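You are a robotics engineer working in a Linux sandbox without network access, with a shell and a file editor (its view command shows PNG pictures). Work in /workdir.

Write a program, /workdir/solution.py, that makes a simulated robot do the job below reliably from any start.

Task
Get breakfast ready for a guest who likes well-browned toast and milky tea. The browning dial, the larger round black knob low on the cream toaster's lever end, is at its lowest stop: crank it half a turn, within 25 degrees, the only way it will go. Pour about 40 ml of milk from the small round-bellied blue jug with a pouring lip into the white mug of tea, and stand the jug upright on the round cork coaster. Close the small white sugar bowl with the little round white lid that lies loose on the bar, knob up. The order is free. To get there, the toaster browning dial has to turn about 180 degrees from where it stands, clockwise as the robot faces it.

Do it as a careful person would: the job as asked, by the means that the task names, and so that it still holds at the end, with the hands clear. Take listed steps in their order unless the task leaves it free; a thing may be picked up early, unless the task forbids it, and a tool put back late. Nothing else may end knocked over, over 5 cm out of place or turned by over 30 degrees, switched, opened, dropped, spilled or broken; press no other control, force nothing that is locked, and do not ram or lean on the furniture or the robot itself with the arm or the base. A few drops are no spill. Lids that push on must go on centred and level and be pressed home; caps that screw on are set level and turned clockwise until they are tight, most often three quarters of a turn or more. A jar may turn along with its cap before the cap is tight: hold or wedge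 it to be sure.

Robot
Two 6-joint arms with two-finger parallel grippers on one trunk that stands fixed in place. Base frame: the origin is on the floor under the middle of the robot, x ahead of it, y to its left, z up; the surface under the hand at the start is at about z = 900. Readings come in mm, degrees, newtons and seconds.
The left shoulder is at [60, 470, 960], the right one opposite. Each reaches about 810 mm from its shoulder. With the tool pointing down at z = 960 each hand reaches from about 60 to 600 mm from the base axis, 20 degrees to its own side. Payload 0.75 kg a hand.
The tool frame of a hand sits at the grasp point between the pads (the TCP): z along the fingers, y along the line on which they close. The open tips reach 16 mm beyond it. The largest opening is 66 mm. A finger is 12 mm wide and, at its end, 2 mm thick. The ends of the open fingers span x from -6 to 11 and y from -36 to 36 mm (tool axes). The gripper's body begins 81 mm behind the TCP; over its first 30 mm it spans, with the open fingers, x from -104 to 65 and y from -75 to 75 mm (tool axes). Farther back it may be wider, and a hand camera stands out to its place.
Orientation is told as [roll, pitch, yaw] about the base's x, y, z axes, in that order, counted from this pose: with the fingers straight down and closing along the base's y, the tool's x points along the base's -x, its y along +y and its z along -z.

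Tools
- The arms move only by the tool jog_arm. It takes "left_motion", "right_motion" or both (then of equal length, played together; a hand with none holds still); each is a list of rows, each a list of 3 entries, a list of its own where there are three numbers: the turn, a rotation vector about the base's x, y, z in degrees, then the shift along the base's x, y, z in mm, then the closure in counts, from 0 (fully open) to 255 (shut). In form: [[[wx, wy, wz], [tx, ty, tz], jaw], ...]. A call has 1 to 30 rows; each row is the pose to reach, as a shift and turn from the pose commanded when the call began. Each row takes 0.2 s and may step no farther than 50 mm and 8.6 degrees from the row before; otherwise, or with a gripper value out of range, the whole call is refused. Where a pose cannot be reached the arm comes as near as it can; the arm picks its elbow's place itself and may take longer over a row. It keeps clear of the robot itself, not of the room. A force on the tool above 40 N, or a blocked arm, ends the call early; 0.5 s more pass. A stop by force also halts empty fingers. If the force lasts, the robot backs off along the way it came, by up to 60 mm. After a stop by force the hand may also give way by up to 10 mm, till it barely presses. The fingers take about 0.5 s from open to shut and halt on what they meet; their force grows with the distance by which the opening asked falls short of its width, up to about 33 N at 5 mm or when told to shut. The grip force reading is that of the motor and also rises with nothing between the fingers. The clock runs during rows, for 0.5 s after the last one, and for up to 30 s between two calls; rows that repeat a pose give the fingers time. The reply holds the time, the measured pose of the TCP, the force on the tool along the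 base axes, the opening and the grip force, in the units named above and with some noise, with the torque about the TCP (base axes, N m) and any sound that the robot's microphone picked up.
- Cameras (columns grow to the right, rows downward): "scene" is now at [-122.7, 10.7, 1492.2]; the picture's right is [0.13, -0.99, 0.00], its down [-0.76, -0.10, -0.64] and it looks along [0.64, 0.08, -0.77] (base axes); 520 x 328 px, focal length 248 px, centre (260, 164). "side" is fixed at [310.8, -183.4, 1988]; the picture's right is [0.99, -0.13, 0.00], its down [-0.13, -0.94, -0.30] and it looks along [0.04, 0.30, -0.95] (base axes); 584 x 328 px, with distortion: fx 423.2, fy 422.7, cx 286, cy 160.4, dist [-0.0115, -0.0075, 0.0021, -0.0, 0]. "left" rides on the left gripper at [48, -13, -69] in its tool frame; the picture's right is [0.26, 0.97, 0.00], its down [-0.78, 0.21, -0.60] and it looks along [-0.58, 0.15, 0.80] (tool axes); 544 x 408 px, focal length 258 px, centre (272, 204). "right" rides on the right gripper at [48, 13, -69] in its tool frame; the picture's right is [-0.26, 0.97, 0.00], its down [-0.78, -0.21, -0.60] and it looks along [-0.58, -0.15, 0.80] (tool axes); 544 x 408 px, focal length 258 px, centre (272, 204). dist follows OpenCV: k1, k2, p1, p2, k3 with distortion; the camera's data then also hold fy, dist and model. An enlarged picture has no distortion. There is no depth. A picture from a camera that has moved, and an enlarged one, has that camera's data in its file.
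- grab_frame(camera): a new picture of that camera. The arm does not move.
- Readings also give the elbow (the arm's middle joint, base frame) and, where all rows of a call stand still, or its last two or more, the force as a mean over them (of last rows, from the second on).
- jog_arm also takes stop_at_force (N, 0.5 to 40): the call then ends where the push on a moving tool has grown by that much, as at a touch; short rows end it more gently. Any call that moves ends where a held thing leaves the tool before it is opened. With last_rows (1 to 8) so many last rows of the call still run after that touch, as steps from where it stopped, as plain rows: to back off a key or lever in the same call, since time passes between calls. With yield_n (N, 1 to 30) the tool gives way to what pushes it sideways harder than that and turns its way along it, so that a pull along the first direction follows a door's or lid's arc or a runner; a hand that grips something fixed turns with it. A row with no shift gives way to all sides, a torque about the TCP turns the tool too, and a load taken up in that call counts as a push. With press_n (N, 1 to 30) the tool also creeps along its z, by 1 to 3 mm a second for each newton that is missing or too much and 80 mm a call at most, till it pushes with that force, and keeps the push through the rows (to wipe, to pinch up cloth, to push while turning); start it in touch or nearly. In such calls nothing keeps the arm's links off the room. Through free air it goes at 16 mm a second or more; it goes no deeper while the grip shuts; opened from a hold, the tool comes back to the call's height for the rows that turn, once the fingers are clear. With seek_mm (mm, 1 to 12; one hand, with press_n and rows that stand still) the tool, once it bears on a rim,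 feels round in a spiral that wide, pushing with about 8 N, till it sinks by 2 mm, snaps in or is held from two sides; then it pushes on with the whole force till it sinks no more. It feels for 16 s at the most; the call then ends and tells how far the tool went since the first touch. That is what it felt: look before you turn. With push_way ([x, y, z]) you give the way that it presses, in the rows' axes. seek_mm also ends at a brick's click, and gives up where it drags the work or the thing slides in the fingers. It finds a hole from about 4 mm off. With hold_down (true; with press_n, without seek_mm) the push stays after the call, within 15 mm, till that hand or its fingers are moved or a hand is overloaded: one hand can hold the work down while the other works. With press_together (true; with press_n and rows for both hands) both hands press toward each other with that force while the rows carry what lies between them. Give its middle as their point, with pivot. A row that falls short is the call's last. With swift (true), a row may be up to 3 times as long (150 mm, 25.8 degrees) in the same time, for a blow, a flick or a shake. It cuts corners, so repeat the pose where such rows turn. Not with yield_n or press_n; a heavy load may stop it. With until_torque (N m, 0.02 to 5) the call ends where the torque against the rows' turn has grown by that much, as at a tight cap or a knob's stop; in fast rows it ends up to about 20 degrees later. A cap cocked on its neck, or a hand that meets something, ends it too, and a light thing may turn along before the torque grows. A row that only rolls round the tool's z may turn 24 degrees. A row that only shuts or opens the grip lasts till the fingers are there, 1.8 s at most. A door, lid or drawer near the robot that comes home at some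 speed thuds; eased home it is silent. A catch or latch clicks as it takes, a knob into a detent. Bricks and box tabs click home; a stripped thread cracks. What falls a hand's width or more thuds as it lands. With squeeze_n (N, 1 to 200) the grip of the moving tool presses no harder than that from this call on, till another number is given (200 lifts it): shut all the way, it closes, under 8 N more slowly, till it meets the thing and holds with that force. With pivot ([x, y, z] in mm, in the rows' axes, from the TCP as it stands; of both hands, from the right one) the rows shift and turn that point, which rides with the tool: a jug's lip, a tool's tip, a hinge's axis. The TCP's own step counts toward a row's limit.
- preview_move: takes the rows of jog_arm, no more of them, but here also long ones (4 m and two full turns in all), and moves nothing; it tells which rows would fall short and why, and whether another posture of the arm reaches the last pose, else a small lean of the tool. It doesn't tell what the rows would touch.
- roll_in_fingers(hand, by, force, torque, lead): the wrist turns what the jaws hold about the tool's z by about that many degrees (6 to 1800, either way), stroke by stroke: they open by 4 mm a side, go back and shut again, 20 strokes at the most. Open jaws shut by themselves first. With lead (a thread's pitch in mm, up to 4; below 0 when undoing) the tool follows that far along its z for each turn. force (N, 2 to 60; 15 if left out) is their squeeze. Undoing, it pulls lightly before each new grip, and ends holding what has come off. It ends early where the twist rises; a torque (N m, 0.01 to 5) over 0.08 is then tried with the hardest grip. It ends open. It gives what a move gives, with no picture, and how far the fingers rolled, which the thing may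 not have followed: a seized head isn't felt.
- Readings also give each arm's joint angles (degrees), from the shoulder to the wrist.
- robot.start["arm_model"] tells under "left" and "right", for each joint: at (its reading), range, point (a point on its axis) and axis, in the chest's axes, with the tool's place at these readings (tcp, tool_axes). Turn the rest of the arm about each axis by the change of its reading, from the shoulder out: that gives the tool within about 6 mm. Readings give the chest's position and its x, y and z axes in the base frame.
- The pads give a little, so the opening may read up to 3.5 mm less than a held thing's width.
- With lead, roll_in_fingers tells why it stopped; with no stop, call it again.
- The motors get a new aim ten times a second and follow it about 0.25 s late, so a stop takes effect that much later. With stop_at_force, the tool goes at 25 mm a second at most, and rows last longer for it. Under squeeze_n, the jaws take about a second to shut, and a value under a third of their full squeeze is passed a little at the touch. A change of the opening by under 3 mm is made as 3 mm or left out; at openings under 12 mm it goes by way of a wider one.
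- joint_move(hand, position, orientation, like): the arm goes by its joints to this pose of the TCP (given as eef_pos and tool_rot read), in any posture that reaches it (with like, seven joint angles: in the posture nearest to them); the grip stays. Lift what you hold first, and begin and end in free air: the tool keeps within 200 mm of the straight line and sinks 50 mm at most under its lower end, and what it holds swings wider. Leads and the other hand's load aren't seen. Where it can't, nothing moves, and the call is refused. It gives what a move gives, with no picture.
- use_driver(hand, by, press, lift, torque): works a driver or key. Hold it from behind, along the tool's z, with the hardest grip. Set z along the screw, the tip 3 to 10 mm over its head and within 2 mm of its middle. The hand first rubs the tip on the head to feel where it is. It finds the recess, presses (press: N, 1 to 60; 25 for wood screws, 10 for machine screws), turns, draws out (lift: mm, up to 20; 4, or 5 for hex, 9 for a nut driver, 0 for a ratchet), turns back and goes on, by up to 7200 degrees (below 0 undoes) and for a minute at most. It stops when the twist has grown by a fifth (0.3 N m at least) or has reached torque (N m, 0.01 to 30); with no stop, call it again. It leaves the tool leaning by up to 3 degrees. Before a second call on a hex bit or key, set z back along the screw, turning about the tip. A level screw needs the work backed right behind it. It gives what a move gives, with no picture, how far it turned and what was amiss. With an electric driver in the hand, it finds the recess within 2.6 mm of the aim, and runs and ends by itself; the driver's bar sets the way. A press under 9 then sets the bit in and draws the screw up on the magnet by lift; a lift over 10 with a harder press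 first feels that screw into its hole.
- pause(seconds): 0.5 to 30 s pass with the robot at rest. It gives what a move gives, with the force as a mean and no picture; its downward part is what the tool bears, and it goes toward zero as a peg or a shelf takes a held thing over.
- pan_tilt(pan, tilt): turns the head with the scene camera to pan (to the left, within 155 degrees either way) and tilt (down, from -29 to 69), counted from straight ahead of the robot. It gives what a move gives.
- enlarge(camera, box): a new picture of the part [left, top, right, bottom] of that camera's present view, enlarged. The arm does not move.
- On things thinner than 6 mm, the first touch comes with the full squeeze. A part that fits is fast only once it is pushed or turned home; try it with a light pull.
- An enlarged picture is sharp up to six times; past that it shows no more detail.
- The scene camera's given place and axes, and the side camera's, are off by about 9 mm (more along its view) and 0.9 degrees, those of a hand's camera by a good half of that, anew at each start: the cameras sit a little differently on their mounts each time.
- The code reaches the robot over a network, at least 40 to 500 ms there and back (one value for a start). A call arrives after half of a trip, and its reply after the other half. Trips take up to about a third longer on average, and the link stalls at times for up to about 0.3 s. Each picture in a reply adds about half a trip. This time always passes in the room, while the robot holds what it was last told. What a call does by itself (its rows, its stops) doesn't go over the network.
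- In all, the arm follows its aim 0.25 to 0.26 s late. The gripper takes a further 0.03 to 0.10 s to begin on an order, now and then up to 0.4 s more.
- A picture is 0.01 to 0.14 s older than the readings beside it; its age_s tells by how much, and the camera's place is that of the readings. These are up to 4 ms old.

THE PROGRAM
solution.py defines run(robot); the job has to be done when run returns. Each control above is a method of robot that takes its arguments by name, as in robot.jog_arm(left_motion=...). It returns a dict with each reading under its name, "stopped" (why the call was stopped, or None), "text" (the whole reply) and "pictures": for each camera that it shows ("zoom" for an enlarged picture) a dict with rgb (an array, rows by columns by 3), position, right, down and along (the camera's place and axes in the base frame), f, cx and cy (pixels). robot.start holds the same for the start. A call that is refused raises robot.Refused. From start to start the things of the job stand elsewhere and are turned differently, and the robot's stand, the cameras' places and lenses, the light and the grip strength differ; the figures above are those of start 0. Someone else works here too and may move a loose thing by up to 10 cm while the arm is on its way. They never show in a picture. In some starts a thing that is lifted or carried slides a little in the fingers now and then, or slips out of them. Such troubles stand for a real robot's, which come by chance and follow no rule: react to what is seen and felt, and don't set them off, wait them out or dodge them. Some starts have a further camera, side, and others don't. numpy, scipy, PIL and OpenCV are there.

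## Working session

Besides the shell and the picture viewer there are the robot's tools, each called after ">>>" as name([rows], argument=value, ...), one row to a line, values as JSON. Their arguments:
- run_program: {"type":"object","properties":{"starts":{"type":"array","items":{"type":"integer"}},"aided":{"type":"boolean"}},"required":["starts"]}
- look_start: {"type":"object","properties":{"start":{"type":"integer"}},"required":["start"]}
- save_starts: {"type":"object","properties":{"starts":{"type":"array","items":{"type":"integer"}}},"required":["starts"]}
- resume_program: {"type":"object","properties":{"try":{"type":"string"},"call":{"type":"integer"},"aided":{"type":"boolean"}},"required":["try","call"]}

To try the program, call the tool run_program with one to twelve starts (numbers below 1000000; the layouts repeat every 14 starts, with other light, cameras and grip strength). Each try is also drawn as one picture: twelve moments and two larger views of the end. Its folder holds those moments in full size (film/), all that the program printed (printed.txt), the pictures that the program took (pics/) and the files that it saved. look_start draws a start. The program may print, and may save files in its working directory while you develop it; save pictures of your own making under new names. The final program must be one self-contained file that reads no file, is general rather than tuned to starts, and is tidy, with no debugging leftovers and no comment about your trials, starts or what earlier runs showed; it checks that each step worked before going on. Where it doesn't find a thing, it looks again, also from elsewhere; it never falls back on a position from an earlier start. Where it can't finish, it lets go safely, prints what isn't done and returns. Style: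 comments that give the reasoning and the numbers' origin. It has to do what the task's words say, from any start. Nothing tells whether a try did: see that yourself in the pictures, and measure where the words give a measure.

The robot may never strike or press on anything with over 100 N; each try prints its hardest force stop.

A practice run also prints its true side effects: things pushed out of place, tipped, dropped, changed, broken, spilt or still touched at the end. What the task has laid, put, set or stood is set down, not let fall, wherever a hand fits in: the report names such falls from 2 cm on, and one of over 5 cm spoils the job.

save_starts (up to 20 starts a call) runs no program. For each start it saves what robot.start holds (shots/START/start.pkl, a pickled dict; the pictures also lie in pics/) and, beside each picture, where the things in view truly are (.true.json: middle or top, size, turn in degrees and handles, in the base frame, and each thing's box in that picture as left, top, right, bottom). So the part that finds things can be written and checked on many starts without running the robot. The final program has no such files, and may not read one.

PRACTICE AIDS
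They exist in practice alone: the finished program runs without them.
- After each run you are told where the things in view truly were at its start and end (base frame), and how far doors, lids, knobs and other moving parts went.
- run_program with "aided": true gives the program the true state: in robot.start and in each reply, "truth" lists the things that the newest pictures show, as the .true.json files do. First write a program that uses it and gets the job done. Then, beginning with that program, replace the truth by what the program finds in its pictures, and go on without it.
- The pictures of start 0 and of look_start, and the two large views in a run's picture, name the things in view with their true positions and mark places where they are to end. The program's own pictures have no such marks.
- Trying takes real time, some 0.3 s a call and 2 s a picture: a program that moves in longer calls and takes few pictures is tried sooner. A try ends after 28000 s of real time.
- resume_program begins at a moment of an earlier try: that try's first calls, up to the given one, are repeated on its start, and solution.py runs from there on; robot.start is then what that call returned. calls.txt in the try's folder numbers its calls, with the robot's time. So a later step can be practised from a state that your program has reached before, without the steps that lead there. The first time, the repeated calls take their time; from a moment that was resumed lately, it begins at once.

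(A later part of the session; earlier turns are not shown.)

>>> run_program(starts=[5,15,17,21,22,18,24,26,27,9])

```text
start 5: the program ran to its end; ended at 551 s after 365 calls; force stops 0; side effects: none; picture: runs/017_start5/film.png
truly, at the start (base frame, mm): sugar bowl lid middle [470.0, -245.0, 918.0], turned -132.0 degrees; sugar bowl middle [483.0, -42.0, 932.0], turned -87.0 degrees; toaster browning dial middle [532.0, 350.0, 938.0], turned to 0.0 degrees (shut 0.0, open 250.0); milk jug middle [414.0, 157.0, 950.0], turned -90.0 degrees; mug middle [554.0, 123.0, 947.0], turned 148.0 degrees; coaster middle [297.0, 430.0, 903.0], turned -116.0 degrees; slice of bread middle [389.0, -430.0, 913.0]; side plate middle [390.0, -430.0, 910.0], turned -90.0 degrees; tealight middle [560.0, -510.0, 908.0], turned -90.0 degrees; toaster cancel button middle [535.0, 410.0, 938.0], slid to -0.0 (shut 0.0, open 2.0); toaster lever middle [641.0, 380.0, 1026.0], slid to -0.0 (shut 0.0, open 76.0); kitchen scale middle [550.0, -750.0, 909.0], turned -90.0 degrees
truly, at the end (base frame, mm): sugar bowl lid middle [482.0, -41.0, 976.0], turned -111.0 degrees; sugar bowl middle [483.0, -42.0, 932.0], turned -87.0 degrees; toaster browning dial middle [531.0, 351.0, 938.0], turned to 178.3 degrees (shut 0.0, open 250.0); milk jug middle [298.0, 437.0, 956.0], turned 114.0 degrees; mug middle [554.0, 123.0, 947.0], turned 148.0 degrees; coaster middle [298.0, 429.0, 903.0], turned -116.0 degrees; slice of bread middle [389.0, -430.0, 913.0]; side plate middle [390.0, -430.0, 910.0], turned -90.0 degrees; tealight middle [560.0, -510.0, 908.0], turned -90.0 degrees; toaster lever middle [640.0, 380.0, 1026.0], slid to -0.0 (shut 0.0, open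 76.0); kitchen scale tare button middle [464.0, -805.0, 919.0], slid to -0.0 (shut 0.0, open 2.0)
truly, parts that move: toaster browning dial turns from 0 (shut) to 250 (open) degrees: 0 at the start, 0 to 178.3 on the way, 178.3 at the end; toaster cancel button slides from 0 (shut) to 2 (open) mm: -0 at the start, -0 to -0 on the way, -0 at the end; toaster lever slides from 0 (shut) to 76 (open) mm: -0 at the start, -0 to -0 on the way, -0 at the end; kitchen scale tare button slides from 0 (shut) to 2 (open) mm: -0 at the start, -0 to -0 on the way, -0 at the end; top bar drawer slides from 0 (shut) to 390 (open) mm: 0 at the start, 0 to 0 on the way, 0 at the end; dial turns from 0 (shut) to 355 (open) degrees: 0 at the start, 0 to 0 on the way, 0 at the end; middle bar drawer slides from 0 (shut) to 390 (open) mm: 0 at the start, 0 to 0 on the way, 0 at the end; kettle switch turns from 0 (shut) to 14 (open) degrees: 0 at the start, 0 to 0 on the way, 0 at the end
69 take jug left [399.5 172. ] dip 45 aside -47
82 pour [  2.2  70.  -20. ]
110 Trouble with the milk: the jug has slid in the fingers.
130 take jug left [401.3 170.9] dip 45 aside -47
145 pour [  2.2  70.  -20. ]
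215 Trouble with the milk: the jug has slid in the fingers.
239 take jug left [402.8 170.6] dip 45 aside -47
255 pour [  2.2  70.  -20. ]
297 poured 40.6 tilt 76.7
323 take lid right [ 457.2 -241.8] dip 60 aside -150
365 Done: dial turned 181 degrees, 39 ml poured, jug and lid in place.
365 robot t 545 real 965 cpu 55

start 15: the program ran to its end; ended at 454 s after 392 calls; force stops 0; side effects: none; picture: runs/017_start15/film.png
truly, at the start (base frame, mm): sugar bowl lid middle [563.0, -334.0, 918.0], turned 166.0 degrees; sugar bowl middle [457.0, -187.0, 932.0], turned -51.0 degrees; toaster browning dial middle [632.0, 250.0, 938.0], turned to 0.0 degrees (shut 0.0, open 250.0); milk jug middle [460.0, 144.0, 950.0], turned -121.0 degrees; mug middle [604.0, -106.0, 947.0], turned -10.0 degrees; coaster middle [464.0, 358.0, 903.0], turned -145.0 degrees; slice of bread middle [489.0, -530.0, 913.0]; side plate middle [490.0, -530.0, 910.0], turned -90.0 degrees
truly, at the end (base frame, mm): sugar bowl lid middle [458.0, -186.0, 976.0], turned -173.0 degrees; sugar bowl middle [458.0, -187.0, 932.0], turned -51.0 degrees; toaster browning dial middle [630.0, 252.0, 938.0], turned to 175.7 degrees (shut 0.0, open 250.0); milk jug middle [481.0, 354.0, 956.0], turned 0.0 degrees; mug middle [604.0, -106.0, 947.0], turned -10.0 degrees; coaster middle [465.0, 358.0, 903.0], turned -145.0 degrees; slice of bread middle [489.0, -530.0, 913.0]; side plate middle [490.0, -530.0, 910.0], turned -90.0 degrees
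truly, parts that move: toaster browning dial turns from 0 (shut) to 250 (open) degrees: 0 at the start, 0 to 175.8 on the way, 175.7 at the end; toaster lever slides from 0 (shut) to 76 (open) mm: -0 at the start, -0 to -0 on the way, -0 at the end; top bar drawer slides from 0 (shut) to 390 (open) mm: 0 at the start, 0 to 0 on the way, 0 at the end; dial turns from 0 (shut) to 355 (open) degrees: 0 at the start, 0 to 0 on the way, 0 at the end; toaster cancel button slides from 0 (shut) to 2 (open) mm: -0 at the start, -0 to -0 on the way, -0 at the end; middle bar drawer slides from 0 (shut) to 390 (open) mm: 0 at the start, 0 to 0 on the way, 0 at the end; kettle switch turns from 0 (shut) to 14 (open) degrees: 0 at the start, 0 to 0 on the way, 0 at the end; kettle lid turns from 0 (shut) to 82 (open) degrees: -0 at the start, -0 to -0 on the way, -0 at the end
127 take jug left [455.9 150.6] dip 45 aside -140
164 take jug right [444.9 -40.6] dip 45 aside -47
177 pour [  2.4 140.  -20. ]
250 poured 39.7 tilt 75.7
274 take jug left [441.4 -41.2] dip 45 aside -140
292 Trouble with the milk: the left arm was stopped: stopped in row 8 (left hand): the held thing left the tool.
307 take jug left [437.  -19.3] dip 45 aside -140
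348 take lid right [ 556.1 -332. ] dip 70 aside -170
392 Done: dial turned 181 degrees, 40 ml poured, jug and lid in place.
392 robot t 449 real 803 cpu 59

start 17: the program ran to its end; ended at 405 s after 316 calls; force stops 0; side effects: none; picture: runs/017_start17/film.png
truly, at the start (base frame, mm): sugar bowl lid middle [630.0, -250.0, 918.0], turned 73.0 degrees; sugar bowl middle [332.0, -162.0, 932.0], turned -64.0 degrees; toaster browning dial middle [582.0, 200.0, 938.0], turned to 0.0 degrees (shut 0.0, open 250.0); milk jug middle [503.0, 55.0, 950.0], turned 36.0 degrees; mug middle [482.0, -101.0, 947.0], turned 30.0 degrees; coaster middle [350.0, 302.0, 903.0], turned 152.0 degrees; slice of bread middle [439.0, -580.0, 913.0]; side plate middle [440.0, -580.0, 910.0], turned -90.0 degrees; tealight middle [610.0, -660.0, 908.0], turned -90.0 degrees
truly, at the end (base frame, mm): sugar bowl lid middle [332.0, -161.0, 976.0], turned 95.0 degrees; sugar bowl middle [332.0, -162.0, 932.0], turned -64.0 degrees; toaster browning dial middle [582.0, 199.0, 938.0], turned to 178.2 degrees (shut 0.0, open 250.0); milk jug middle [369.0, 306.0, 956.0], turned -1.0 degrees; mug middle [482.0, -101.0, 947.0], turned 30.0 degrees; coaster middle [351.0, 302.0, 903.0], turned 152.0 degrees; slice of bread middle [439.0, -580.0, 913.0]; side plate middle [440.0, -580.0, 910.0], turned -90.0 degrees
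truly, parts that move: toaster browning dial turns from 0 (shut) to 250 (open) degrees: 0 at the start, 0 to 178.2 on the way, 178.2 at the end; toaster lever slides from 0 (shut) to 76 (open) mm: -0 at the start, -0 to -0 on the way, -0 at the end; top bar drawer slides from 0 (shut) to 390 (open) mm: 0 at the start, 0 to 0 on the way, 0 at the end; dial turns from 0 (shut) to 355 (open) degrees: 0 at the start, 0 to 0 on the way, 0 at the end; toaster cancel button slides from 0 (shut) to 2 (open) mm: -0 at the start, -0 to -0 on the way, -0 at the end; middle bar drawer slides from 0 (shut) to 390 (open) mm: 0 at the start, 0 to 0 on the way, 0 at the end; kettle switch turns from 0 (shut) to 14 (open) degrees: 0 at the start, 0 to 0 on the way, 0 at the end; kettle lid turns from 0 (shut) to 82 (open) degrees: -0 at the start, -0 to -0 on the way, -0 at the end
80 take jug left [489.2  46.9] dip 45 aside 140
123 take jug right [360.3  -2.3] dip 45 aside -47
137 pour [  0.9 130.    0. ]
180 poured 38.8 tilt 67.0
206 take jug left [357.8   1.5] dip 45 aside -140
246 take lid right [ 634.7 -250.9] dip 60 aside -160
257 Trouble with the lid: the lid is not where it was.
272 take lid right [ 587.9 -205.8] dip 60 aside -150
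316 Done: dial turned 181 degrees, 35 ml poured, jug and lid in place.
316 robot t 399 real 692 cpu 55

start 21: the program ran to its end; ended at 458 s after 301 calls; force stops 7, the hardest at 40 N; side effects: none; picture: runs/017_start21/film.png
truly, at the start (base frame, mm): sugar bowl lid middle [446.0, -266.0, 918.0], turned -91.0 degrees; sugar bowl middle [373.0, -68.0, 932.0], turned 99.0 degrees; toaster browning dial middle [532.0, 350.0, 938.0], turned to 0.0 degrees (shut 0.0, open 250.0); milk jug middle [371.0, 85.0, 950.0], turned 40.0 degrees; mug middle [628.0, 154.0, 947.0], turned 50.0 degrees; coaster middle [438.0, 232.0, 903.0], turned 157.0 degrees; slice of bread middle [389.0, -430.0, 913.0]; side plate middle [390.0, -430.0, 910.0], turned -90.0 degrees; tealight middle [560.0, -510.0, 908.0], turned -90.0 degrees; toaster cancel button middle [535.0, 410.0, 938.0], slid to -0.0 (shut 0.0, open 2.0); toaster lever middle [641.0, 380.0, 1026.0], slid to -0.0 (shut 0.0, open 76.0); kitchen scale tare button middle [464.0, -805.0, 919.0], slid to -0.0 (shut 0.0, open 2.0); kitchen scale middle [550.0, -750.0, 909.0], turned -90.0 degrees
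truly, at the end (base frame, mm): sugar bowl lid middle [373.0, -67.0, 976.0], turned -72.0 degrees; sugar bowl middle [373.0, -68.0, 932.0], turned 99.0 degrees; toaster browning dial middle [531.0, 351.0, 938.0], turned to 176.1 degrees (shut 0.0, open 250.0); milk jug middle [449.0, 247.0, 956.0], turned 61.0 degrees; mug middle [628.0, 153.0, 947.0], turned 49.0 degrees; coaster middle [438.0, 232.0, 903.0], turned 157.0 degrees; slice of bread middle [389.0, -430.0, 913.0]; side plate middle [390.0, -430.0, 910.0], turned -90.0 degrees; tealight middle [560.0, -510.0, 908.0], turned -90.0 degrees; toaster lever middle [641.0, 380.0, 1026.0], slid to -0.0 (shut 0.0, open 76.0); kitchen scale tare button middle [464.0, -805.0, 919.0], slid to -0.0 (shut 0.0, open 2.0)
truly, parts that move: toaster browning dial turns from 0 (shut) to 250 (open) degrees: 0 at the start, 0 to 176.1 on the way, 176.1 at the end; toaster cancel button slides from 0 (shut) to 2 (open) mm: -0 at the start, -0 to -0 on the way, -0 at the end; toaster lever slides from 0 (shut) to 76 (open) mm: -0 at the start, -0 to -0 on the way, -0 at the end; kitchen scale tare button slides from 0 (shut) to 2 (open) mm: -0 at the start, -0 to -0 on the way, -0 at the end; top bar drawer slides from 0 (shut) to 390 (open) mm: 0 at the start, 0 to 0 on the way, 0 at the end; dial turns from 0 (shut) to 355 (open) degrees: 0 at the start, 0 to 0 on the way, 0 at the end; middle bar drawer slides from 0 (shut) to 390 (open) mm: 0 at the start, 0 to 0 on the way, 0 at the end; kettle switch turns from 0 (shut) to 14 (open) degrees: 0 at the start, 0 to 0 on the way, 0 at the end
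75 take jug left [341.4  63.2] dip 45 aside 47
94 pour [  3.4 240.   20. ]
137 Trouble with the milk: the left arm was stopped: stopped in row 8 (left hand): the force on the tool passed its limit at 40 N.
165 take jug left [340.6  58.1] dip 45 aside 47
179 pour [  3.4 240.   20. ]
226 poured 39.7 tilt 73.3
254 take lid right [ 430.5 -277.9] dip 70 aside -150
301 Done: dial turned 181 degrees, 41 ml poured, jug and lid in place.
301 robot t 450 real 708 cpu 45

start 22: the program ran to its end; ended at 546 s after 443 calls; force stops 0; side effects: milk jug tipped; spilled 64 ml or g; coaster was pushed out of place; something was spilt; picture: runs/017_start22/film.png
truly, at the start (base frame, mm): sugar bowl lid middle [397.0, -357.0, 918.0], turned 122.0 degrees; sugar bowl middle [455.0, -224.0, 932.0], turned -132.0 degrees; toaster browning dial middle [532.0, 250.0, 938.0], turned to 0.0 degrees (shut 0.0, open 250.0); milk jug middle [365.0, -60.0, 950.0], turned -107.0 degrees; mug middle [557.0, -43.0, 947.0], turned 161.0 degrees; coaster middle [344.0, 121.0, 903.0], turned 122.0 degrees; slice of bread middle [389.0, -530.0, 913.0]; side plate middle [390.0, -530.0, 910.0], turned -90.0 degrees; tealight middle [560.0, -610.0, 908.0], turned -90.0 degrees; toaster lever middle [641.0, 280.0, 1026.0], slid to -0.0 (shut 0.0, open 76.0); teaspoon middle [615.0, -340.0, 907.0], turned -82.0 degrees
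truly, at the end (base frame, mm): sugar bowl lid middle [456.0, -223.0, 976.0], turned 132.0 degrees; sugar bowl middle [455.0, -224.0, 932.0], turned -132.0 degrees; toaster browning dial middle [531.0, 251.0, 938.0], turned to 178.3 degrees (shut 0.0, open 250.0); milk jug middle [405.0, 0.0, 929.0], turned 19.0 degrees; mug middle [557.0, -43.0, 947.0], turned 161.0 degrees; coaster middle [302.0, 171.0, 903.0], turned 168.0 degrees; slice of bread middle [389.0, -530.0, 913.0]; side plate middle [390.0, -530.0, 910.0], turned -90.0 degrees; tealight middle [560.0, -610.0, 908.0], turned -90.0 degrees; toaster cancel button middle [535.0, 311.0, 938.0], slid to -0.0 (shut 0.0, open 2.0)
truly, parts that move: toaster browning dial turns from 0 (shut) to 250 (open) degrees: 0 at the start, 0 to 178.3 on the way, 178.3 at the end; toaster lever slides from 0 (shut) to 76 (open) mm: -0 at the start, -0 to -0 on the way, -0 at the end; toaster cancel button slides from 0 (shut) to 2 (open) mm: -0 at the start, -0 to -0 on the way, -0 at the end; top bar drawer slides from 0 (shut) to 390 (open) mm: 0 at the start, 0 to 0 on the way, 0 at the end; dial turns from 0 (shut) to 355 (open) degrees: 0 at the start, 0 to 0 on the way, 0 at the end; middle bar drawer slides from 0 (shut) to 390 (open) mm: 0 at the start, 0 to 0 on the way, 0 at the end; kettle switch turns from 0 (shut) to 14 (open) degrees: 0 at the start, 0 to 0 on the way, 0 at the end; kettle lid turns from 0 (shut) to 82 (open) degrees: -0 at the start, -0 to -0 on the way, -0 at the end
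81 take jug right [360.6 -31.9] dip 45 aside 47
93 pour [  3.9 300.   27. ]
204 poured 40.6 tilt 70.7
208 Trouble with the milk: the jug has slid in the fingers.
228 take jug left [361.4 -31.6] dip 45 aside -140
244 Trouble with the milk: the left arm was stopped: stopped in row 11 (left hand): the held thing left the tool.
259 take jug left [397.5  55.1] dip 45 aside 140
276 Trouble with the milk: the left arm was stopped: stopped in row 18 (left hand): the held thing left the tool.
331 take lid right [ 388.2 -345.3] dip 60 aside -160
337 Trouble with the lid: the lid is not where it was.
357 take lid right [ 449.2 -360.5] dip 60 aside -170
443 Not done: the milk could not be checked (the jug is not to be seen).
443 robot t 545 real 1300 cpu 85

start 18: the program ran to its end; ended at 442 s after 340 calls; force stops 0; side effects: none; picture: runs/017_start18/film.png
truly, at the start (base frame, mm): sugar bowl lid middle [511.0, -360.0, 918.0], turned 115.0 degrees; sugar bowl middle [313.0, -361.0, 932.0], turned 25.0 degrees; toaster browning dial middle [532.0, 150.0, 938.0], turned to 0.0 degrees (shut 0.0, open 250.0); milk jug middle [428.0, -67.0, 950.0], turned -145.0 degrees; mug middle [677.0, -158.0, 947.0], turned -13.0 degrees; coaster middle [430.0, 264.0, 903.0], turned -59.0 degrees; slice of bread middle [389.0, -630.0, 913.0]; side plate middle [390.0, -630.0, 910.0], turned -90.0 degrees; teaspoon middle [615.0, -440.0, 907.0], turned -82.0 degrees; tealight middle [560.0, -710.0, 908.0], turned -90.0 degrees
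truly, at the end (base frame, mm): sugar bowl lid middle [315.0, -360.0, 976.0], turned 125.0 degrees; sugar bowl middle [314.0, -360.0, 932.0], turned 25.0 degrees; toaster browning dial middle [532.0, 150.0, 938.0], turned to 181.5 degrees (shut 0.0, open 250.0); milk jug middle [438.0, 281.0, 956.0], turned 75.0 degrees; mug middle [677.0, -158.0, 947.0], turned -13.0 degrees; coaster middle [430.0, 261.0, 903.0], turned -59.0 degrees; slice of bread middle [389.0, -630.0, 913.0]; side plate middle [390.0, -630.0, 910.0], turned -90.0 degrees
truly, parts that move: toaster browning dial turns from 0 (shut) to 250 (open) degrees: 0 at the start, 0 to 181.5 on the way, 181.5 at the end; toaster cancel button slides from 0 (shut) to 2 (open) mm: -0 at the start, -0 to -0 on the way, -0 at the end; toaster lever slides from 0 (shut) to 76 (open) mm: -0 at the start, -0 to -0 on the way, -0 at the end; top bar drawer slides from 0 (shut) to 390 (open) mm: 0 at the start, 0 to 0 on the way, 0 at the end; dial turns from 0 (shut) to 355 (open) degrees: 0 at the start, 0 to 0 on the way, 0 at the end; middle bar drawer slides from 0 (shut) to 390 (open) mm: 0 at the start, 0 to 0 on the way, 0 at the end; kettle switch turns from 0 (shut) to 14 (open) degrees: 0 at the start, 0 to 0 on the way, 0 at the end; kettle lid turns from 0 (shut) to 82 (open) degrees: -0 at the start, -0 to -0 on the way, -0 at the end
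81 take jug right [441.1 -60.5] dip 45 aside 47
97 pour [  5.1 280.   33. ]
223 poured 41.5 tilt 72.3
249 take jug left [359.1 -80.4] dip 45 aside 0
294 take lid right [ 511.6 -363.9] dip 60 aside -170
340 Done: dial turned 182 degrees, 42 ml poured, jug and lid in place.
340 robot t 438 real 983 cpu 48

start 24: the program ran to its end; ended at 399 s after 300 calls; force stops 0; side effects: none; picture: runs/017_start24/film.png
truly, at the start (base frame, mm): sugar bowl lid middle [493.0, -131.0, 918.0], turned -80.0 degrees; sugar bowl middle [315.0, -133.0, 932.0], turned -152.0 degrees; toaster browning dial middle [532.0, 250.0, 938.0], turned to 0.0 degrees (shut 0.0, open 250.0); milk jug middle [324.0, 67.0, 950.0], turned 46.0 degrees; mug middle [582.0, 32.0, 947.0], turned -154.0 degrees; coaster middle [283.0, 348.0, 903.0], turned 116.0 degrees; slice of bread middle [389.0, -530.0, 913.0]; side plate middle [390.0, -530.0, 910.0], turned -90.0 degrees; toaster cancel button middle [535.0, 310.0, 938.0], slid to -0.0 (shut 0.0, open 2.0); tealight middle [560.0, -610.0, 908.0], turned -90.0 degrees; toaster lever middle [641.0, 280.0, 1026.0], slid to -0.0 (shut 0.0, open 76.0); teaspoon middle [615.0, -340.0, 907.0], turned -82.0 degrees; toaster middle [672.0, 280.0, 995.0], turned -90.0 degrees
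truly, at the end (base frame, mm): sugar bowl lid middle [315.0, -133.0, 976.0], turned -70.0 degrees; sugar bowl middle [315.0, -133.0, 932.0], turned -153.0 degrees; toaster browning dial middle [532.0, 249.0, 938.0], turned to 176.7 degrees (shut 0.0, open 250.0); milk jug middle [302.0, 346.0, 956.0], turned 0.0 degrees; mug middle [582.0, 32.0, 947.0], turned -154.0 degrees; coaster middle [283.0, 347.0, 903.0], turned 116.0 degrees; slice of bread middle [389.0, -530.0, 913.0]; side plate middle [390.0, -530.0, 910.0], turned -90.0 degrees; tealight middle [560.0, -610.0, 908.0], turned -90.0 degrees
truly, parts that move: toaster browning dial turns from 0 (shut) to 250 (open) degrees: 0 at the start, 0 to 176.7 on the way, 176.7 at the end; toaster cancel button slides from 0 (shut) to 2 (open) mm: -0 at the start, -0 to -0 on the way, -0 at the end; toaster lever slides from 0 (shut) to 76 (open) mm: -0 at the start, -0 to -0 on the way, -0 at the end; top bar drawer slides from 0 (shut) to 390 (open) mm: 0 at the start, 0 to 0 on the way, 0 at the end; dial turns from 0 (shut) to 355 (open) degrees: 0 at the start, 0 to 0 on the way, 0 at the end; middle bar drawer slides from 0 (shut) to 390 (open) mm: 0 at the start, 0 to 0 on the way, 0 at the end; kettle switch turns from 0 (shut) to 14 (open) degrees: 0 at the start, 0 to 0 on the way, 0 at the end; kettle lid turns from 0 (shut) to 82 (open) degrees: -0 at the start, -0 to -0 on the way, -0 at the end
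82 take jug left [309.2  49.6] dip 45 aside 47
97 pour [  6.2 210.   33. ]
216 poured 43.3 tilt 73.1
242 take lid right [ 489.6 -134.9] dip 70 aside -140
300 Done: dial turned 182 degrees, 43 ml poured, jug and lid in place.
300 robot t 394 real 822 cpu 41

start 26: the program ran to its end; ended at 456 s after 368 calls; force stops 12, the hardest at 40 N; side effects: none; picture: runs/017_start26/film.png
truly, at the start (base frame, mm): sugar bowl lid middle [499.0, -306.0, 918.0], turned 171.0 degrees; sugar bowl middle [356.0, -158.0, 932.0], turned 49.0 degrees; toaster browning dial middle [532.0, 250.0, 938.0], turned to 0.0 degrees (shut 0.0, open 250.0); milk jug middle [479.0, 183.0, 950.0], turned -83.0 degrees; mug middle [555.0, -19.0, 947.0], turned 169.0 degrees; coaster middle [309.0, 135.0, 903.0], turned -46.0 degrees; slice of bread middle [389.0, -530.0, 913.0]; side plate middle [390.0, -530.0, 910.0], turned -90.0 degrees; tealight middle [560.0, -610.0, 908.0], turned -90.0 degrees; teaspoon middle [615.0, -340.0, 907.0], turned -82.0 degrees; toaster cancel button middle [535.0, 310.0, 938.0], slid to -0.0 (shut 0.0, open 2.0); toaster lever middle [641.0, 280.0, 1026.0], slid to -0.0 (shut 0.0, open 76.0)
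truly, at the end (base frame, mm): sugar bowl lid middle [357.0, -158.0, 976.0], turned -159.0 degrees; sugar bowl middle [356.0, -158.0, 932.0], turned 49.0 degrees; toaster browning dial middle [532.0, 250.0, 938.0], turned to 180.3 degrees (shut 0.0, open 250.0); milk jug middle [293.0, 130.0, 956.0], turned -165.0 degrees; mug middle [555.0, -19.0, 947.0], turned 169.0 degrees; coaster middle [309.0, 136.0, 903.0], turned -46.0 degrees; slice of bread middle [389.0, -530.0, 913.0]; side plate middle [390.0, -530.0, 910.0], turned -90.0 degrees; tealight middle [560.0, -610.0, 908.0], turned -90.0 degrees; toaster cancel button middle [535.0, 310.0, 938.0], slid to -0.0 (shut 0.0, open 2.0)
truly, parts that move: toaster browning dial turns from 0 (shut) to 250 (open) degrees: 0 at the start, 0 to 180.3 on the way, 180.3 at the end; toaster cancel button slides from 0 (shut) to 2 (open) mm: -0 at the start, -0 to -0 on the way, -0 at the end; toaster lever slides from 0 (shut) to 76 (open) mm: -0 at the start, -0 to -0 on the way, -0 at the end; top bar drawer slides from 0 (shut) to 390 (open) mm: 0 at the start, 0 to 0 on the way, 0 at the end; dial turns from 0 (shut) to 355 (open) degrees: 0 at the start, 0 to 0 on the way, 0 at the end; middle bar drawer slides from 0 (shut) to 390 (open) mm: 0 at the start, 0 to 0 on the way, 0 at the end; kettle switch turns from 0 (shut) to 14 (open) degrees: 0 at the start, 0 to 0 on the way, 0 at the end; kettle lid turns from 0 (shut) to 82 (open) degrees: -0 at the start, -0 to -0 on the way, -0 at the end
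15 take jug left [475.2 213.1] dip 45 aside -47
126 take jug right [319.2  41.4] dip 35 aside -30
141 pour [  6.6 130.  -33. ]
230 Trouble with the milk: the right arm was stopped: stopped in row 5 (right hand): the force on the tool passed its limit at 40 N.
255 take jug right [320.6  42.8] dip 45 aside 47
269 pour [  5.4 290.   33. ]
301 poured 46.0 tilt 77.0
324 take lid right [ 498.5 -299.8] dip 70 aside -160
368 Done: dial turned 183 degrees, 47 ml poured, jug and lid in place.
368 robot t 452 real 903 cpu 55

start 27: the program ran to its end; ended at 330 s after 268 calls; force stops 0; side effects: none; picture: runs/017_start27/film.png
truly, at the start (base frame, mm): sugar bowl lid middle [512.0, -333.0, 918.0], turned -68.0 degrees; sugar bowl middle [313.0, -274.0, 932.0], turned -117.0 degrees; toaster browning dial middle [532.0, 250.0, 938.0], turned to 0.0 degrees (shut 0.0, open 250.0); milk jug middle [300.0, 45.0, 950.0], turned 81.0 degrees; mug middle [434.0, -116.0, 947.0], turned -121.0 degrees; coaster middle [339.0, 271.0, 903.0], turned 88.0 degrees; slice of bread middle [389.0, -530.0, 913.0]; side plate middle [390.0, -530.0, 910.0], turned -90.0 degrees; tealight middle [560.0, -610.0, 908.0], turned -90.0 degrees; toaster lever middle [641.0, 280.0, 1026.0], slid to -0.0 (shut 0.0, open 76.0); teaspoon middle [615.0, -340.0, 907.0], turned -82.0 degrees
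truly, at the end (base frame, mm): sugar bowl lid middle [312.0, -274.0, 976.0], turned -36.0 degrees; sugar bowl middle [313.0, -274.0, 932.0], turned -117.0 degrees; toaster browning dial middle [531.0, 251.0, 938.0], turned to 177.6 degrees (shut 0.0, open 250.0); milk jug middle [362.0, 271.0, 956.0], turned 1.0 degrees; mug middle [434.0, -116.0, 947.0], turned -121.0 degrees; coaster middle [339.0, 269.0, 903.0], turned 89.0 degrees; slice of bread middle [389.0, -530.0, 913.0]; side plate middle [390.0, -530.0, 910.0], turned -90.0 degrees; tealight middle [560.0, -610.0, 908.0], turned -90.0 degrees
truly, parts that move: toaster browning dial turns from 0 (shut) to 250 (open) degrees: 0 at the start, 0 to 177.6 on the way, 177.6 at the end; toaster lever slides from 0 (shut) to 76 (open) mm: -0 at the start, -0 to -0 on the way, -0 at the end; toaster cancel button slides from 0 (shut) to 2 (open) mm: -0 at the start, -0 to -0 on the way, -0 at the end; top bar drawer slides from 0 (shut) to 390 (open) mm: 0 at the start, 0 to 0 on the way, 0 at the end; dial turns from 0 (shut) to 355 (open) degrees: 0 at the start, 0 to 0 on the way, 0 at the end; middle bar drawer slides from 0 (shut) to 390 (open) mm: 0 at the start, 0 to 0 on the way, 0 at the end; kettle switch turns from 0 (shut) to 14 (open) degrees: 0 at the start, 0 to 0 on the way, 0 at the end; kettle lid turns from 0 (shut) to 82 (open) degrees: -0 at the start, -0 to -0 on the way, -0 at the end
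85 take jug left [295.3   5.8] dip 45 aside 47
98 pour [  7.9 200.   33. ]
195 poured 39.7 tilt 75.2
223 take lid right [ 506.6 -358.4] dip 70 aside -170
268 Done: dial turned 182 degrees, 40 ml poured, jug and lid in place.
268 robot t 326 real 672 cpu 41

start 9: the program ran to its end; ended at 428 s after 300 calls; force stops 0; side effects: none; picture: runs/017_start9/film.png
truly, at the start (base frame, mm): sugar bowl lid middle [447.0, -310.0, 918.0], turned -16.0 degrees; sugar bowl middle [307.0, -113.0, 932.0], turned -94.0 degrees; toaster browning dial middle [532.0, 250.0, 938.0], turned to 0.0 degrees (shut 0.0, open 250.0); milk jug middle [503.0, 52.0, 950.0], turned -130.0 degrees; mug middle [548.0, -130.0, 947.0], turned 31.0 degrees; coaster middle [289.0, 221.0, 903.0], turned -32.0 degrees; slice of bread middle [389.0, -530.0, 913.0]; side plate middle [390.0, -530.0, 910.0], turned -90.0 degrees; tealight middle [560.0, -610.0, 908.0], turned -90.0 degrees; toaster lever middle [641.0, 280.0, 1026.0], slid to -0.0 (shut 0.0, open 76.0); teaspoon middle [615.0, -340.0, 907.0], turned -82.0 degrees
truly, at the end (base frame, mm): sugar bowl lid middle [307.0, -112.0, 976.0], turned 14.0 degrees; sugar bowl middle [307.0, -113.0, 932.0], turned -94.0 degrees; toaster browning dial middle [531.0, 250.0, 938.0], turned to 179.5 degrees (shut 0.0, open 250.0); milk jug middle [274.0, 207.0, 956.0], turned -133.0 degrees; mug middle [548.0, -130.0, 947.0], turned 31.0 degrees; coaster middle [289.0, 221.0, 903.0], turned -32.0 degrees; slice of bread middle [389.0, -530.0, 913.0]; side plate middle [390.0, -530.0, 910.0], turned -90.0 degrees; tealight middle [560.0, -610.0, 908.0], turned -90.0 degrees; toaster cancel button middle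 [535.0, 310.0, 938.0], slid to -0.0 (shut 0.0, open 2.0)
truly, parts that move: toaster browning dial turns from 0 (shut) to 250 (open) degrees: 0 at the start, 0 to 179.5 on the way, 179.5 at the end; toaster lever slides from 0 (shut) to 76 (open) mm: -0 at the start, -0 to -0 on the way, -0 at the end; toaster cancel button slides from 0 (shut) to 2 (open) mm: -0 at the start, -0 to -0 on the way, -0 at the end; top bar drawer slides from 0 (shut) to 390 (open) mm: 0 at the start, 0 to 0 on the way, 0 at the end; dial turns from 0 (shut) to 355 (open) degrees: 0 at the start, 0 to 0 on the way, 0 at the end; middle bar drawer slides from 0 (shut) to 390 (open) mm: 0 at the start, 0 to 0 on the way, 0 at the end; kettle switch turns from 0 (shut) to 14 (open) degrees: 0 at the start, 0 to 0 on the way, 0 at the end; kettle lid turns from 0 (shut) to 82 (open) degrees: -0 at the start, -0 to -0 on the way, -0 at the end
84 take jug right [518.7  52.7] dip 25 aside 22
104 pour [  1.6 310.   10. ]
226 poured 40.6 tilt 68.2
252 take lid right [ 444.1 -316.2] dip 70 aside -160
300 Done: dial turned 180 degrees, 41 ml poured, jug and lid in place.
300 robot t 422 real 915 cpu 42
```

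View /workdir/runs/017_start22/film.png

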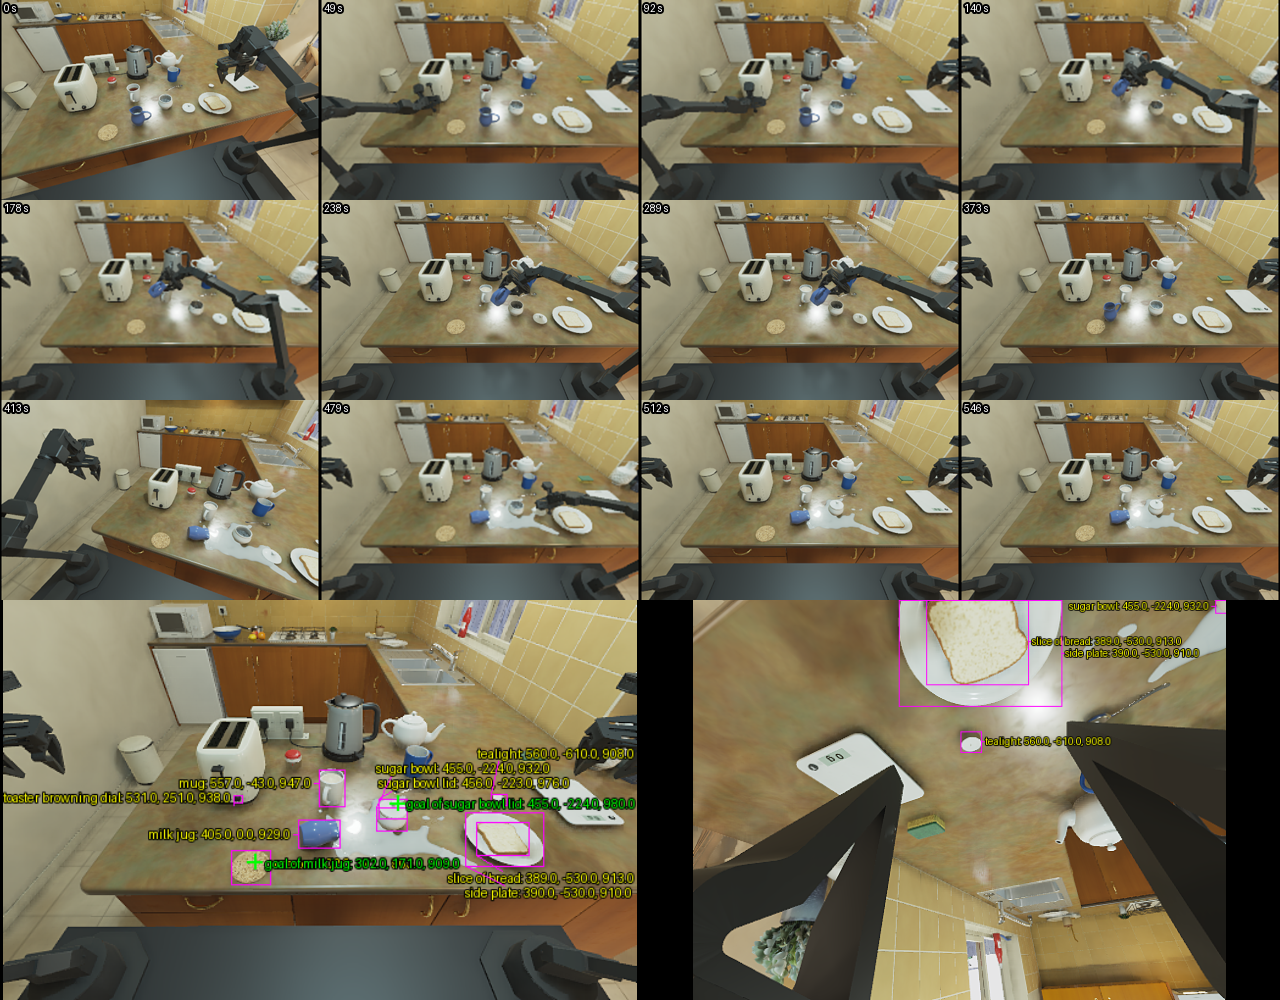

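```bash
cd /workdir; awk '$1>=204 && $1<=292' runs/017_start22/detail.txt | cut -c1-210
```

```text
204 travel right [-1.6 -0.8 -2.8 -0.4 -0.1  0. ] clear 28.0
204 >> poured 40.6 tilt 70.7
205   fit JUG hand check_grip q0.90 s0.36 z0.2 [ 0.   0.1 -0.  -0.1  0.   0.2]
207 travel right [-2.3  1.  -1.6  0.3  0.5  0.3] clear 78.0
208   fit JUG hand check_grip q0.88 s0.36 z1.2 [ 1.4 -1.5  0.4 -1.2 -1.8  0.5]
208 >> Trouble with the milk: the jug has slid in the fingers.
209   fit JUG hand check_grip q0.86 s0.36 z0.2 [-0.3  0.3  0.1  0.1 -0.  -0.1]
211 travel right [ 0.7 -1.3 -2.6 -0.3 -0.1  0.1] clear 73.0
212 settle [ 0.3  0.3 -0.7] [-0.  -0.3  0.1]
214 touch_down [ 0.4  0.8  0.3  0.6  0.3 -0.2]
215 set_jaw 0 66.0
219 travel right [-0.6 -0.9 -1.2  0.1  0.5 -0.3] clear 296.0
221   fit plain head identify q0.80 s1.00 z0.9 [-9.8  0.6  9.   0.2 -0.2 -0. ]
222   fit plain head identify q0.70 s1.00 z1.0 [ 1.1  0.6 -1.6  0.2  0.9  0. ]
223   fit BOWL head identify q0.86 s1.00 z0.7 [-3.1  1.2  3.4  0.3  0.5  0. ]
223   fit CLOSED_BOWL head identify q0.57 s1.00 z1.0 [  9.4  -3.6 -11.1   0.1   0.2  -0. ]
224   fit PANEL head identify q1.00 s1.00 z1.1 [ 4.7  2.  -4.5  0.5  0.7  0.1]
225   fit LID head identify q0.85 s1.00 z0.6 [-2.5  1.7  3.   0.2  0.4 -0. ]
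226   fit COASTER head identify q0.74 s1.00 z0.9 [ 7.1  2.1 -9.6 -0.   0.5 -0. ]
226 update ('mug', True, array([562.4, -37.1, 900. ])) ('jug', True, array([361.4, -31.6, 900. ])) ('sugar bowl', True, array([ 445.2, -212.1,  900. ])) ('toaster', True, array([524.9, 262.1, 900. ])) ('lid', T
228   fit MUG head confirm q0.77 s1.00 z0.9 [-10.4   0.6   9.3   0.1  -0.2  -0.1]
228   tea 79.5
228 measure True 68.25 ml 40.6 tilt 70.7
228 >> take jug left [361.4 -31.6] dip 45 aside -140
231 travel left [-0.3 -0.8 -3.3  0.1  0.1 -0.1] clear 68.0
232   fit JUG hand sight q0.74 s0.83 z0.8 [ 0.1 -4.1 -0.2  0.  -0.1  0.2]
233 settle [ 0.5  0.3 -0.6] [ 0.2 -0.2 -0.2]
234   fit JUG hand sight q0.92 s0.77 z0.3 [-0.7  0.3  0.2  0.1 -0.1  0.1]
235 settle [ 0.2  0.3 -0.2] [-0.1 -0.2 -0.1]
236   fit JUG hand sight q0.90 s0.53 z0.3 [-0.1 -0.3 -0.4  0.  -0.1 -0.1]
238 settle [ 0.  -0.9 -0.1] [-0.  -0.4 -0.2]
239 set_jaw 255 58.1
240   fit JUG hand check_grip q0.93 s0.47 z0.5 [-0.1  1.  -0.4  0.1 -0.1  0.2]
242   fit JUG hand check_grip q0.95 s0.48 z0.1 [-0.   0.2 -0.1  0.2 -0.   0.1]
242 grip vs plan [ 2.3 -0.1 -1.7 -0.1  0.4 -0.3]
244 STOPPED stopped in row 11 (left hand): the held thing left the tool; the commanded pose is now the measured one
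244 >> Trouble with the milk: the left arm was stopped: stopped in row 11 (left hand): the held thing left the tool; the commanded pose is now the measured one.
245 set_jaw 100 39.9
247 set_jaw 0 66.0
250 travel left [ 0.4  0.4 -0.5 -0.1  0.1 -0.2] clear 280.0
252   fit plain head identify q0.80 s1.00 z0.8 [-9.9  0.6  9.   0.2 -0.2 -0. ]
253   fit plain head identify q0.80 s1.00 z1.1 [-0.5 -5.9  2.5  0.1  0.5 -0. ]
254   fit BOWL head identify q0.86 s1.00 z0.7 [-3.   1.2  3.3  0.3  0.5  0. ]
254   fit CLOSED_BOWL head identify q0.55 s1.00 z1.0 [ 10.   -3.9 -11.9   0.1   0.2  -0. ]
255   fit PANEL head identify q1.00 s1.00 z1.1 [ 4.8  2.  -4.5  0.5  0.7  0. ]
256   fit LID head identify q0.86 s1.00 z0.5 [-2.3  1.6  2.8  0.2  0.4 -0. ]
257   fit COASTER head identify q0.83 s1.00 z1.0 [  7.5   2.2 -10.1   0.    0.6  -0. ]
257 update ('mug', True, array([562.5, -37.1, 900. ])) ('jug', True, array([397.5,  55.1, 900. ])) ('sugar bowl', True, array([ 445.2, -212.1,  900. ])) ('toaster', True, array([525. , 262.1, 900. ])) ('lid', T
259   fit MUG head confirm q0.79 s1.00 z0.9 [-10.2   0.6   9.    0.2  -0.2  -0.3]
259   tea 79.5
259 measure True 68.25 ml 40.6 tilt 70.7
259 >> take jug left [397.5  55.1] dip 45 aside 140
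262 travel left [ 0.5 -1.3 -3.2  0.   0.1 -0. ] clear 56.0
263   fit JUG hand sight q0.93 s0.79 z0.6 [ 1.  -0.6 -0.8  0.2 -0.3 -0.3]
264 settle [-0.6 -0.6 -0.5] [-0.2 -0.1 -0.1]
265   fit JUG hand sight q0.81 s0.78 z0.7 [-0.5 -0.7 -0.7  0.2 -0.1  0.7]
268 settle [ 0.6 -1.2 -0.9] [-0.  -0.6 -0.2]
269   fit JUG hand sight q1.00 s0.49 z0.2 [ 0.1 -0.1 -0.1  0.1 -0.1 -0. ]
271 settle [-0.4 -0.6 -1.3] [ 0.2 -0.5 -0.7]
272 set_jaw 255 58.1
273   fit JUG hand check_grip q1.00 s0.43 z0.6 [ 1.3  0.8 -0.3  0.1 -0.2 -0.2]
275   fit JUG hand check_grip q0.99 s0.43 z0.1 [-0.   0.2 -0.   0.   0.  -0. ]
275 grip vs plan [ 1.  -0.9 -2.2  0.2  0.1 -0.5]
276 STOPPED stopped in row 18 (left hand): the held thing left the tool; the commanded pose is now the measured one
276 >> Trouble with the milk: the left arm was stopped: stopped in row 18 (left hand): the held thing left the tool; the commanded pose is now the measured one.
277 set_jaw 100 39.9
279 set_jaw 0 66.0
282 travel left [-1.   1.2 -0.1  0.1 -0.   0.4] clear 281.0
284   fit plain head identify q0.80 s1.00 z0.9 [-10.1   0.6   9.1   0.2  -0.2  -0. ]
285   fit plain head identify q0.12 s1.00 z2.2 [-12.6   4.   -4.5  -0.2  -0.3   0. ]
289   fit plain head identify q0.33 s1.00 z1.5 [-15.6   6.1  14.5  -0.    0.1   0. ]
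290   fit plain head identify q0.29 s1.00 z0.2 [ 0.1  0.9  1.  -0.1  0.1  0. ]
291   fit plain head identify q0.23 s1.00 z0.6 [ 0.1 -4.1 -1.9  0.1 -0.1  0. ]
292   fit BOWL head identify q0.80 s1.00 z0.2 [ 0.1 -0.2  0.6  0.   0.2  0. ]
292   fit CLOSED_BOWL head identify q0.44 s1.00 z0.8 [ 6.8 -3.6 -7.7 -0.3  0.  -0. ]
```

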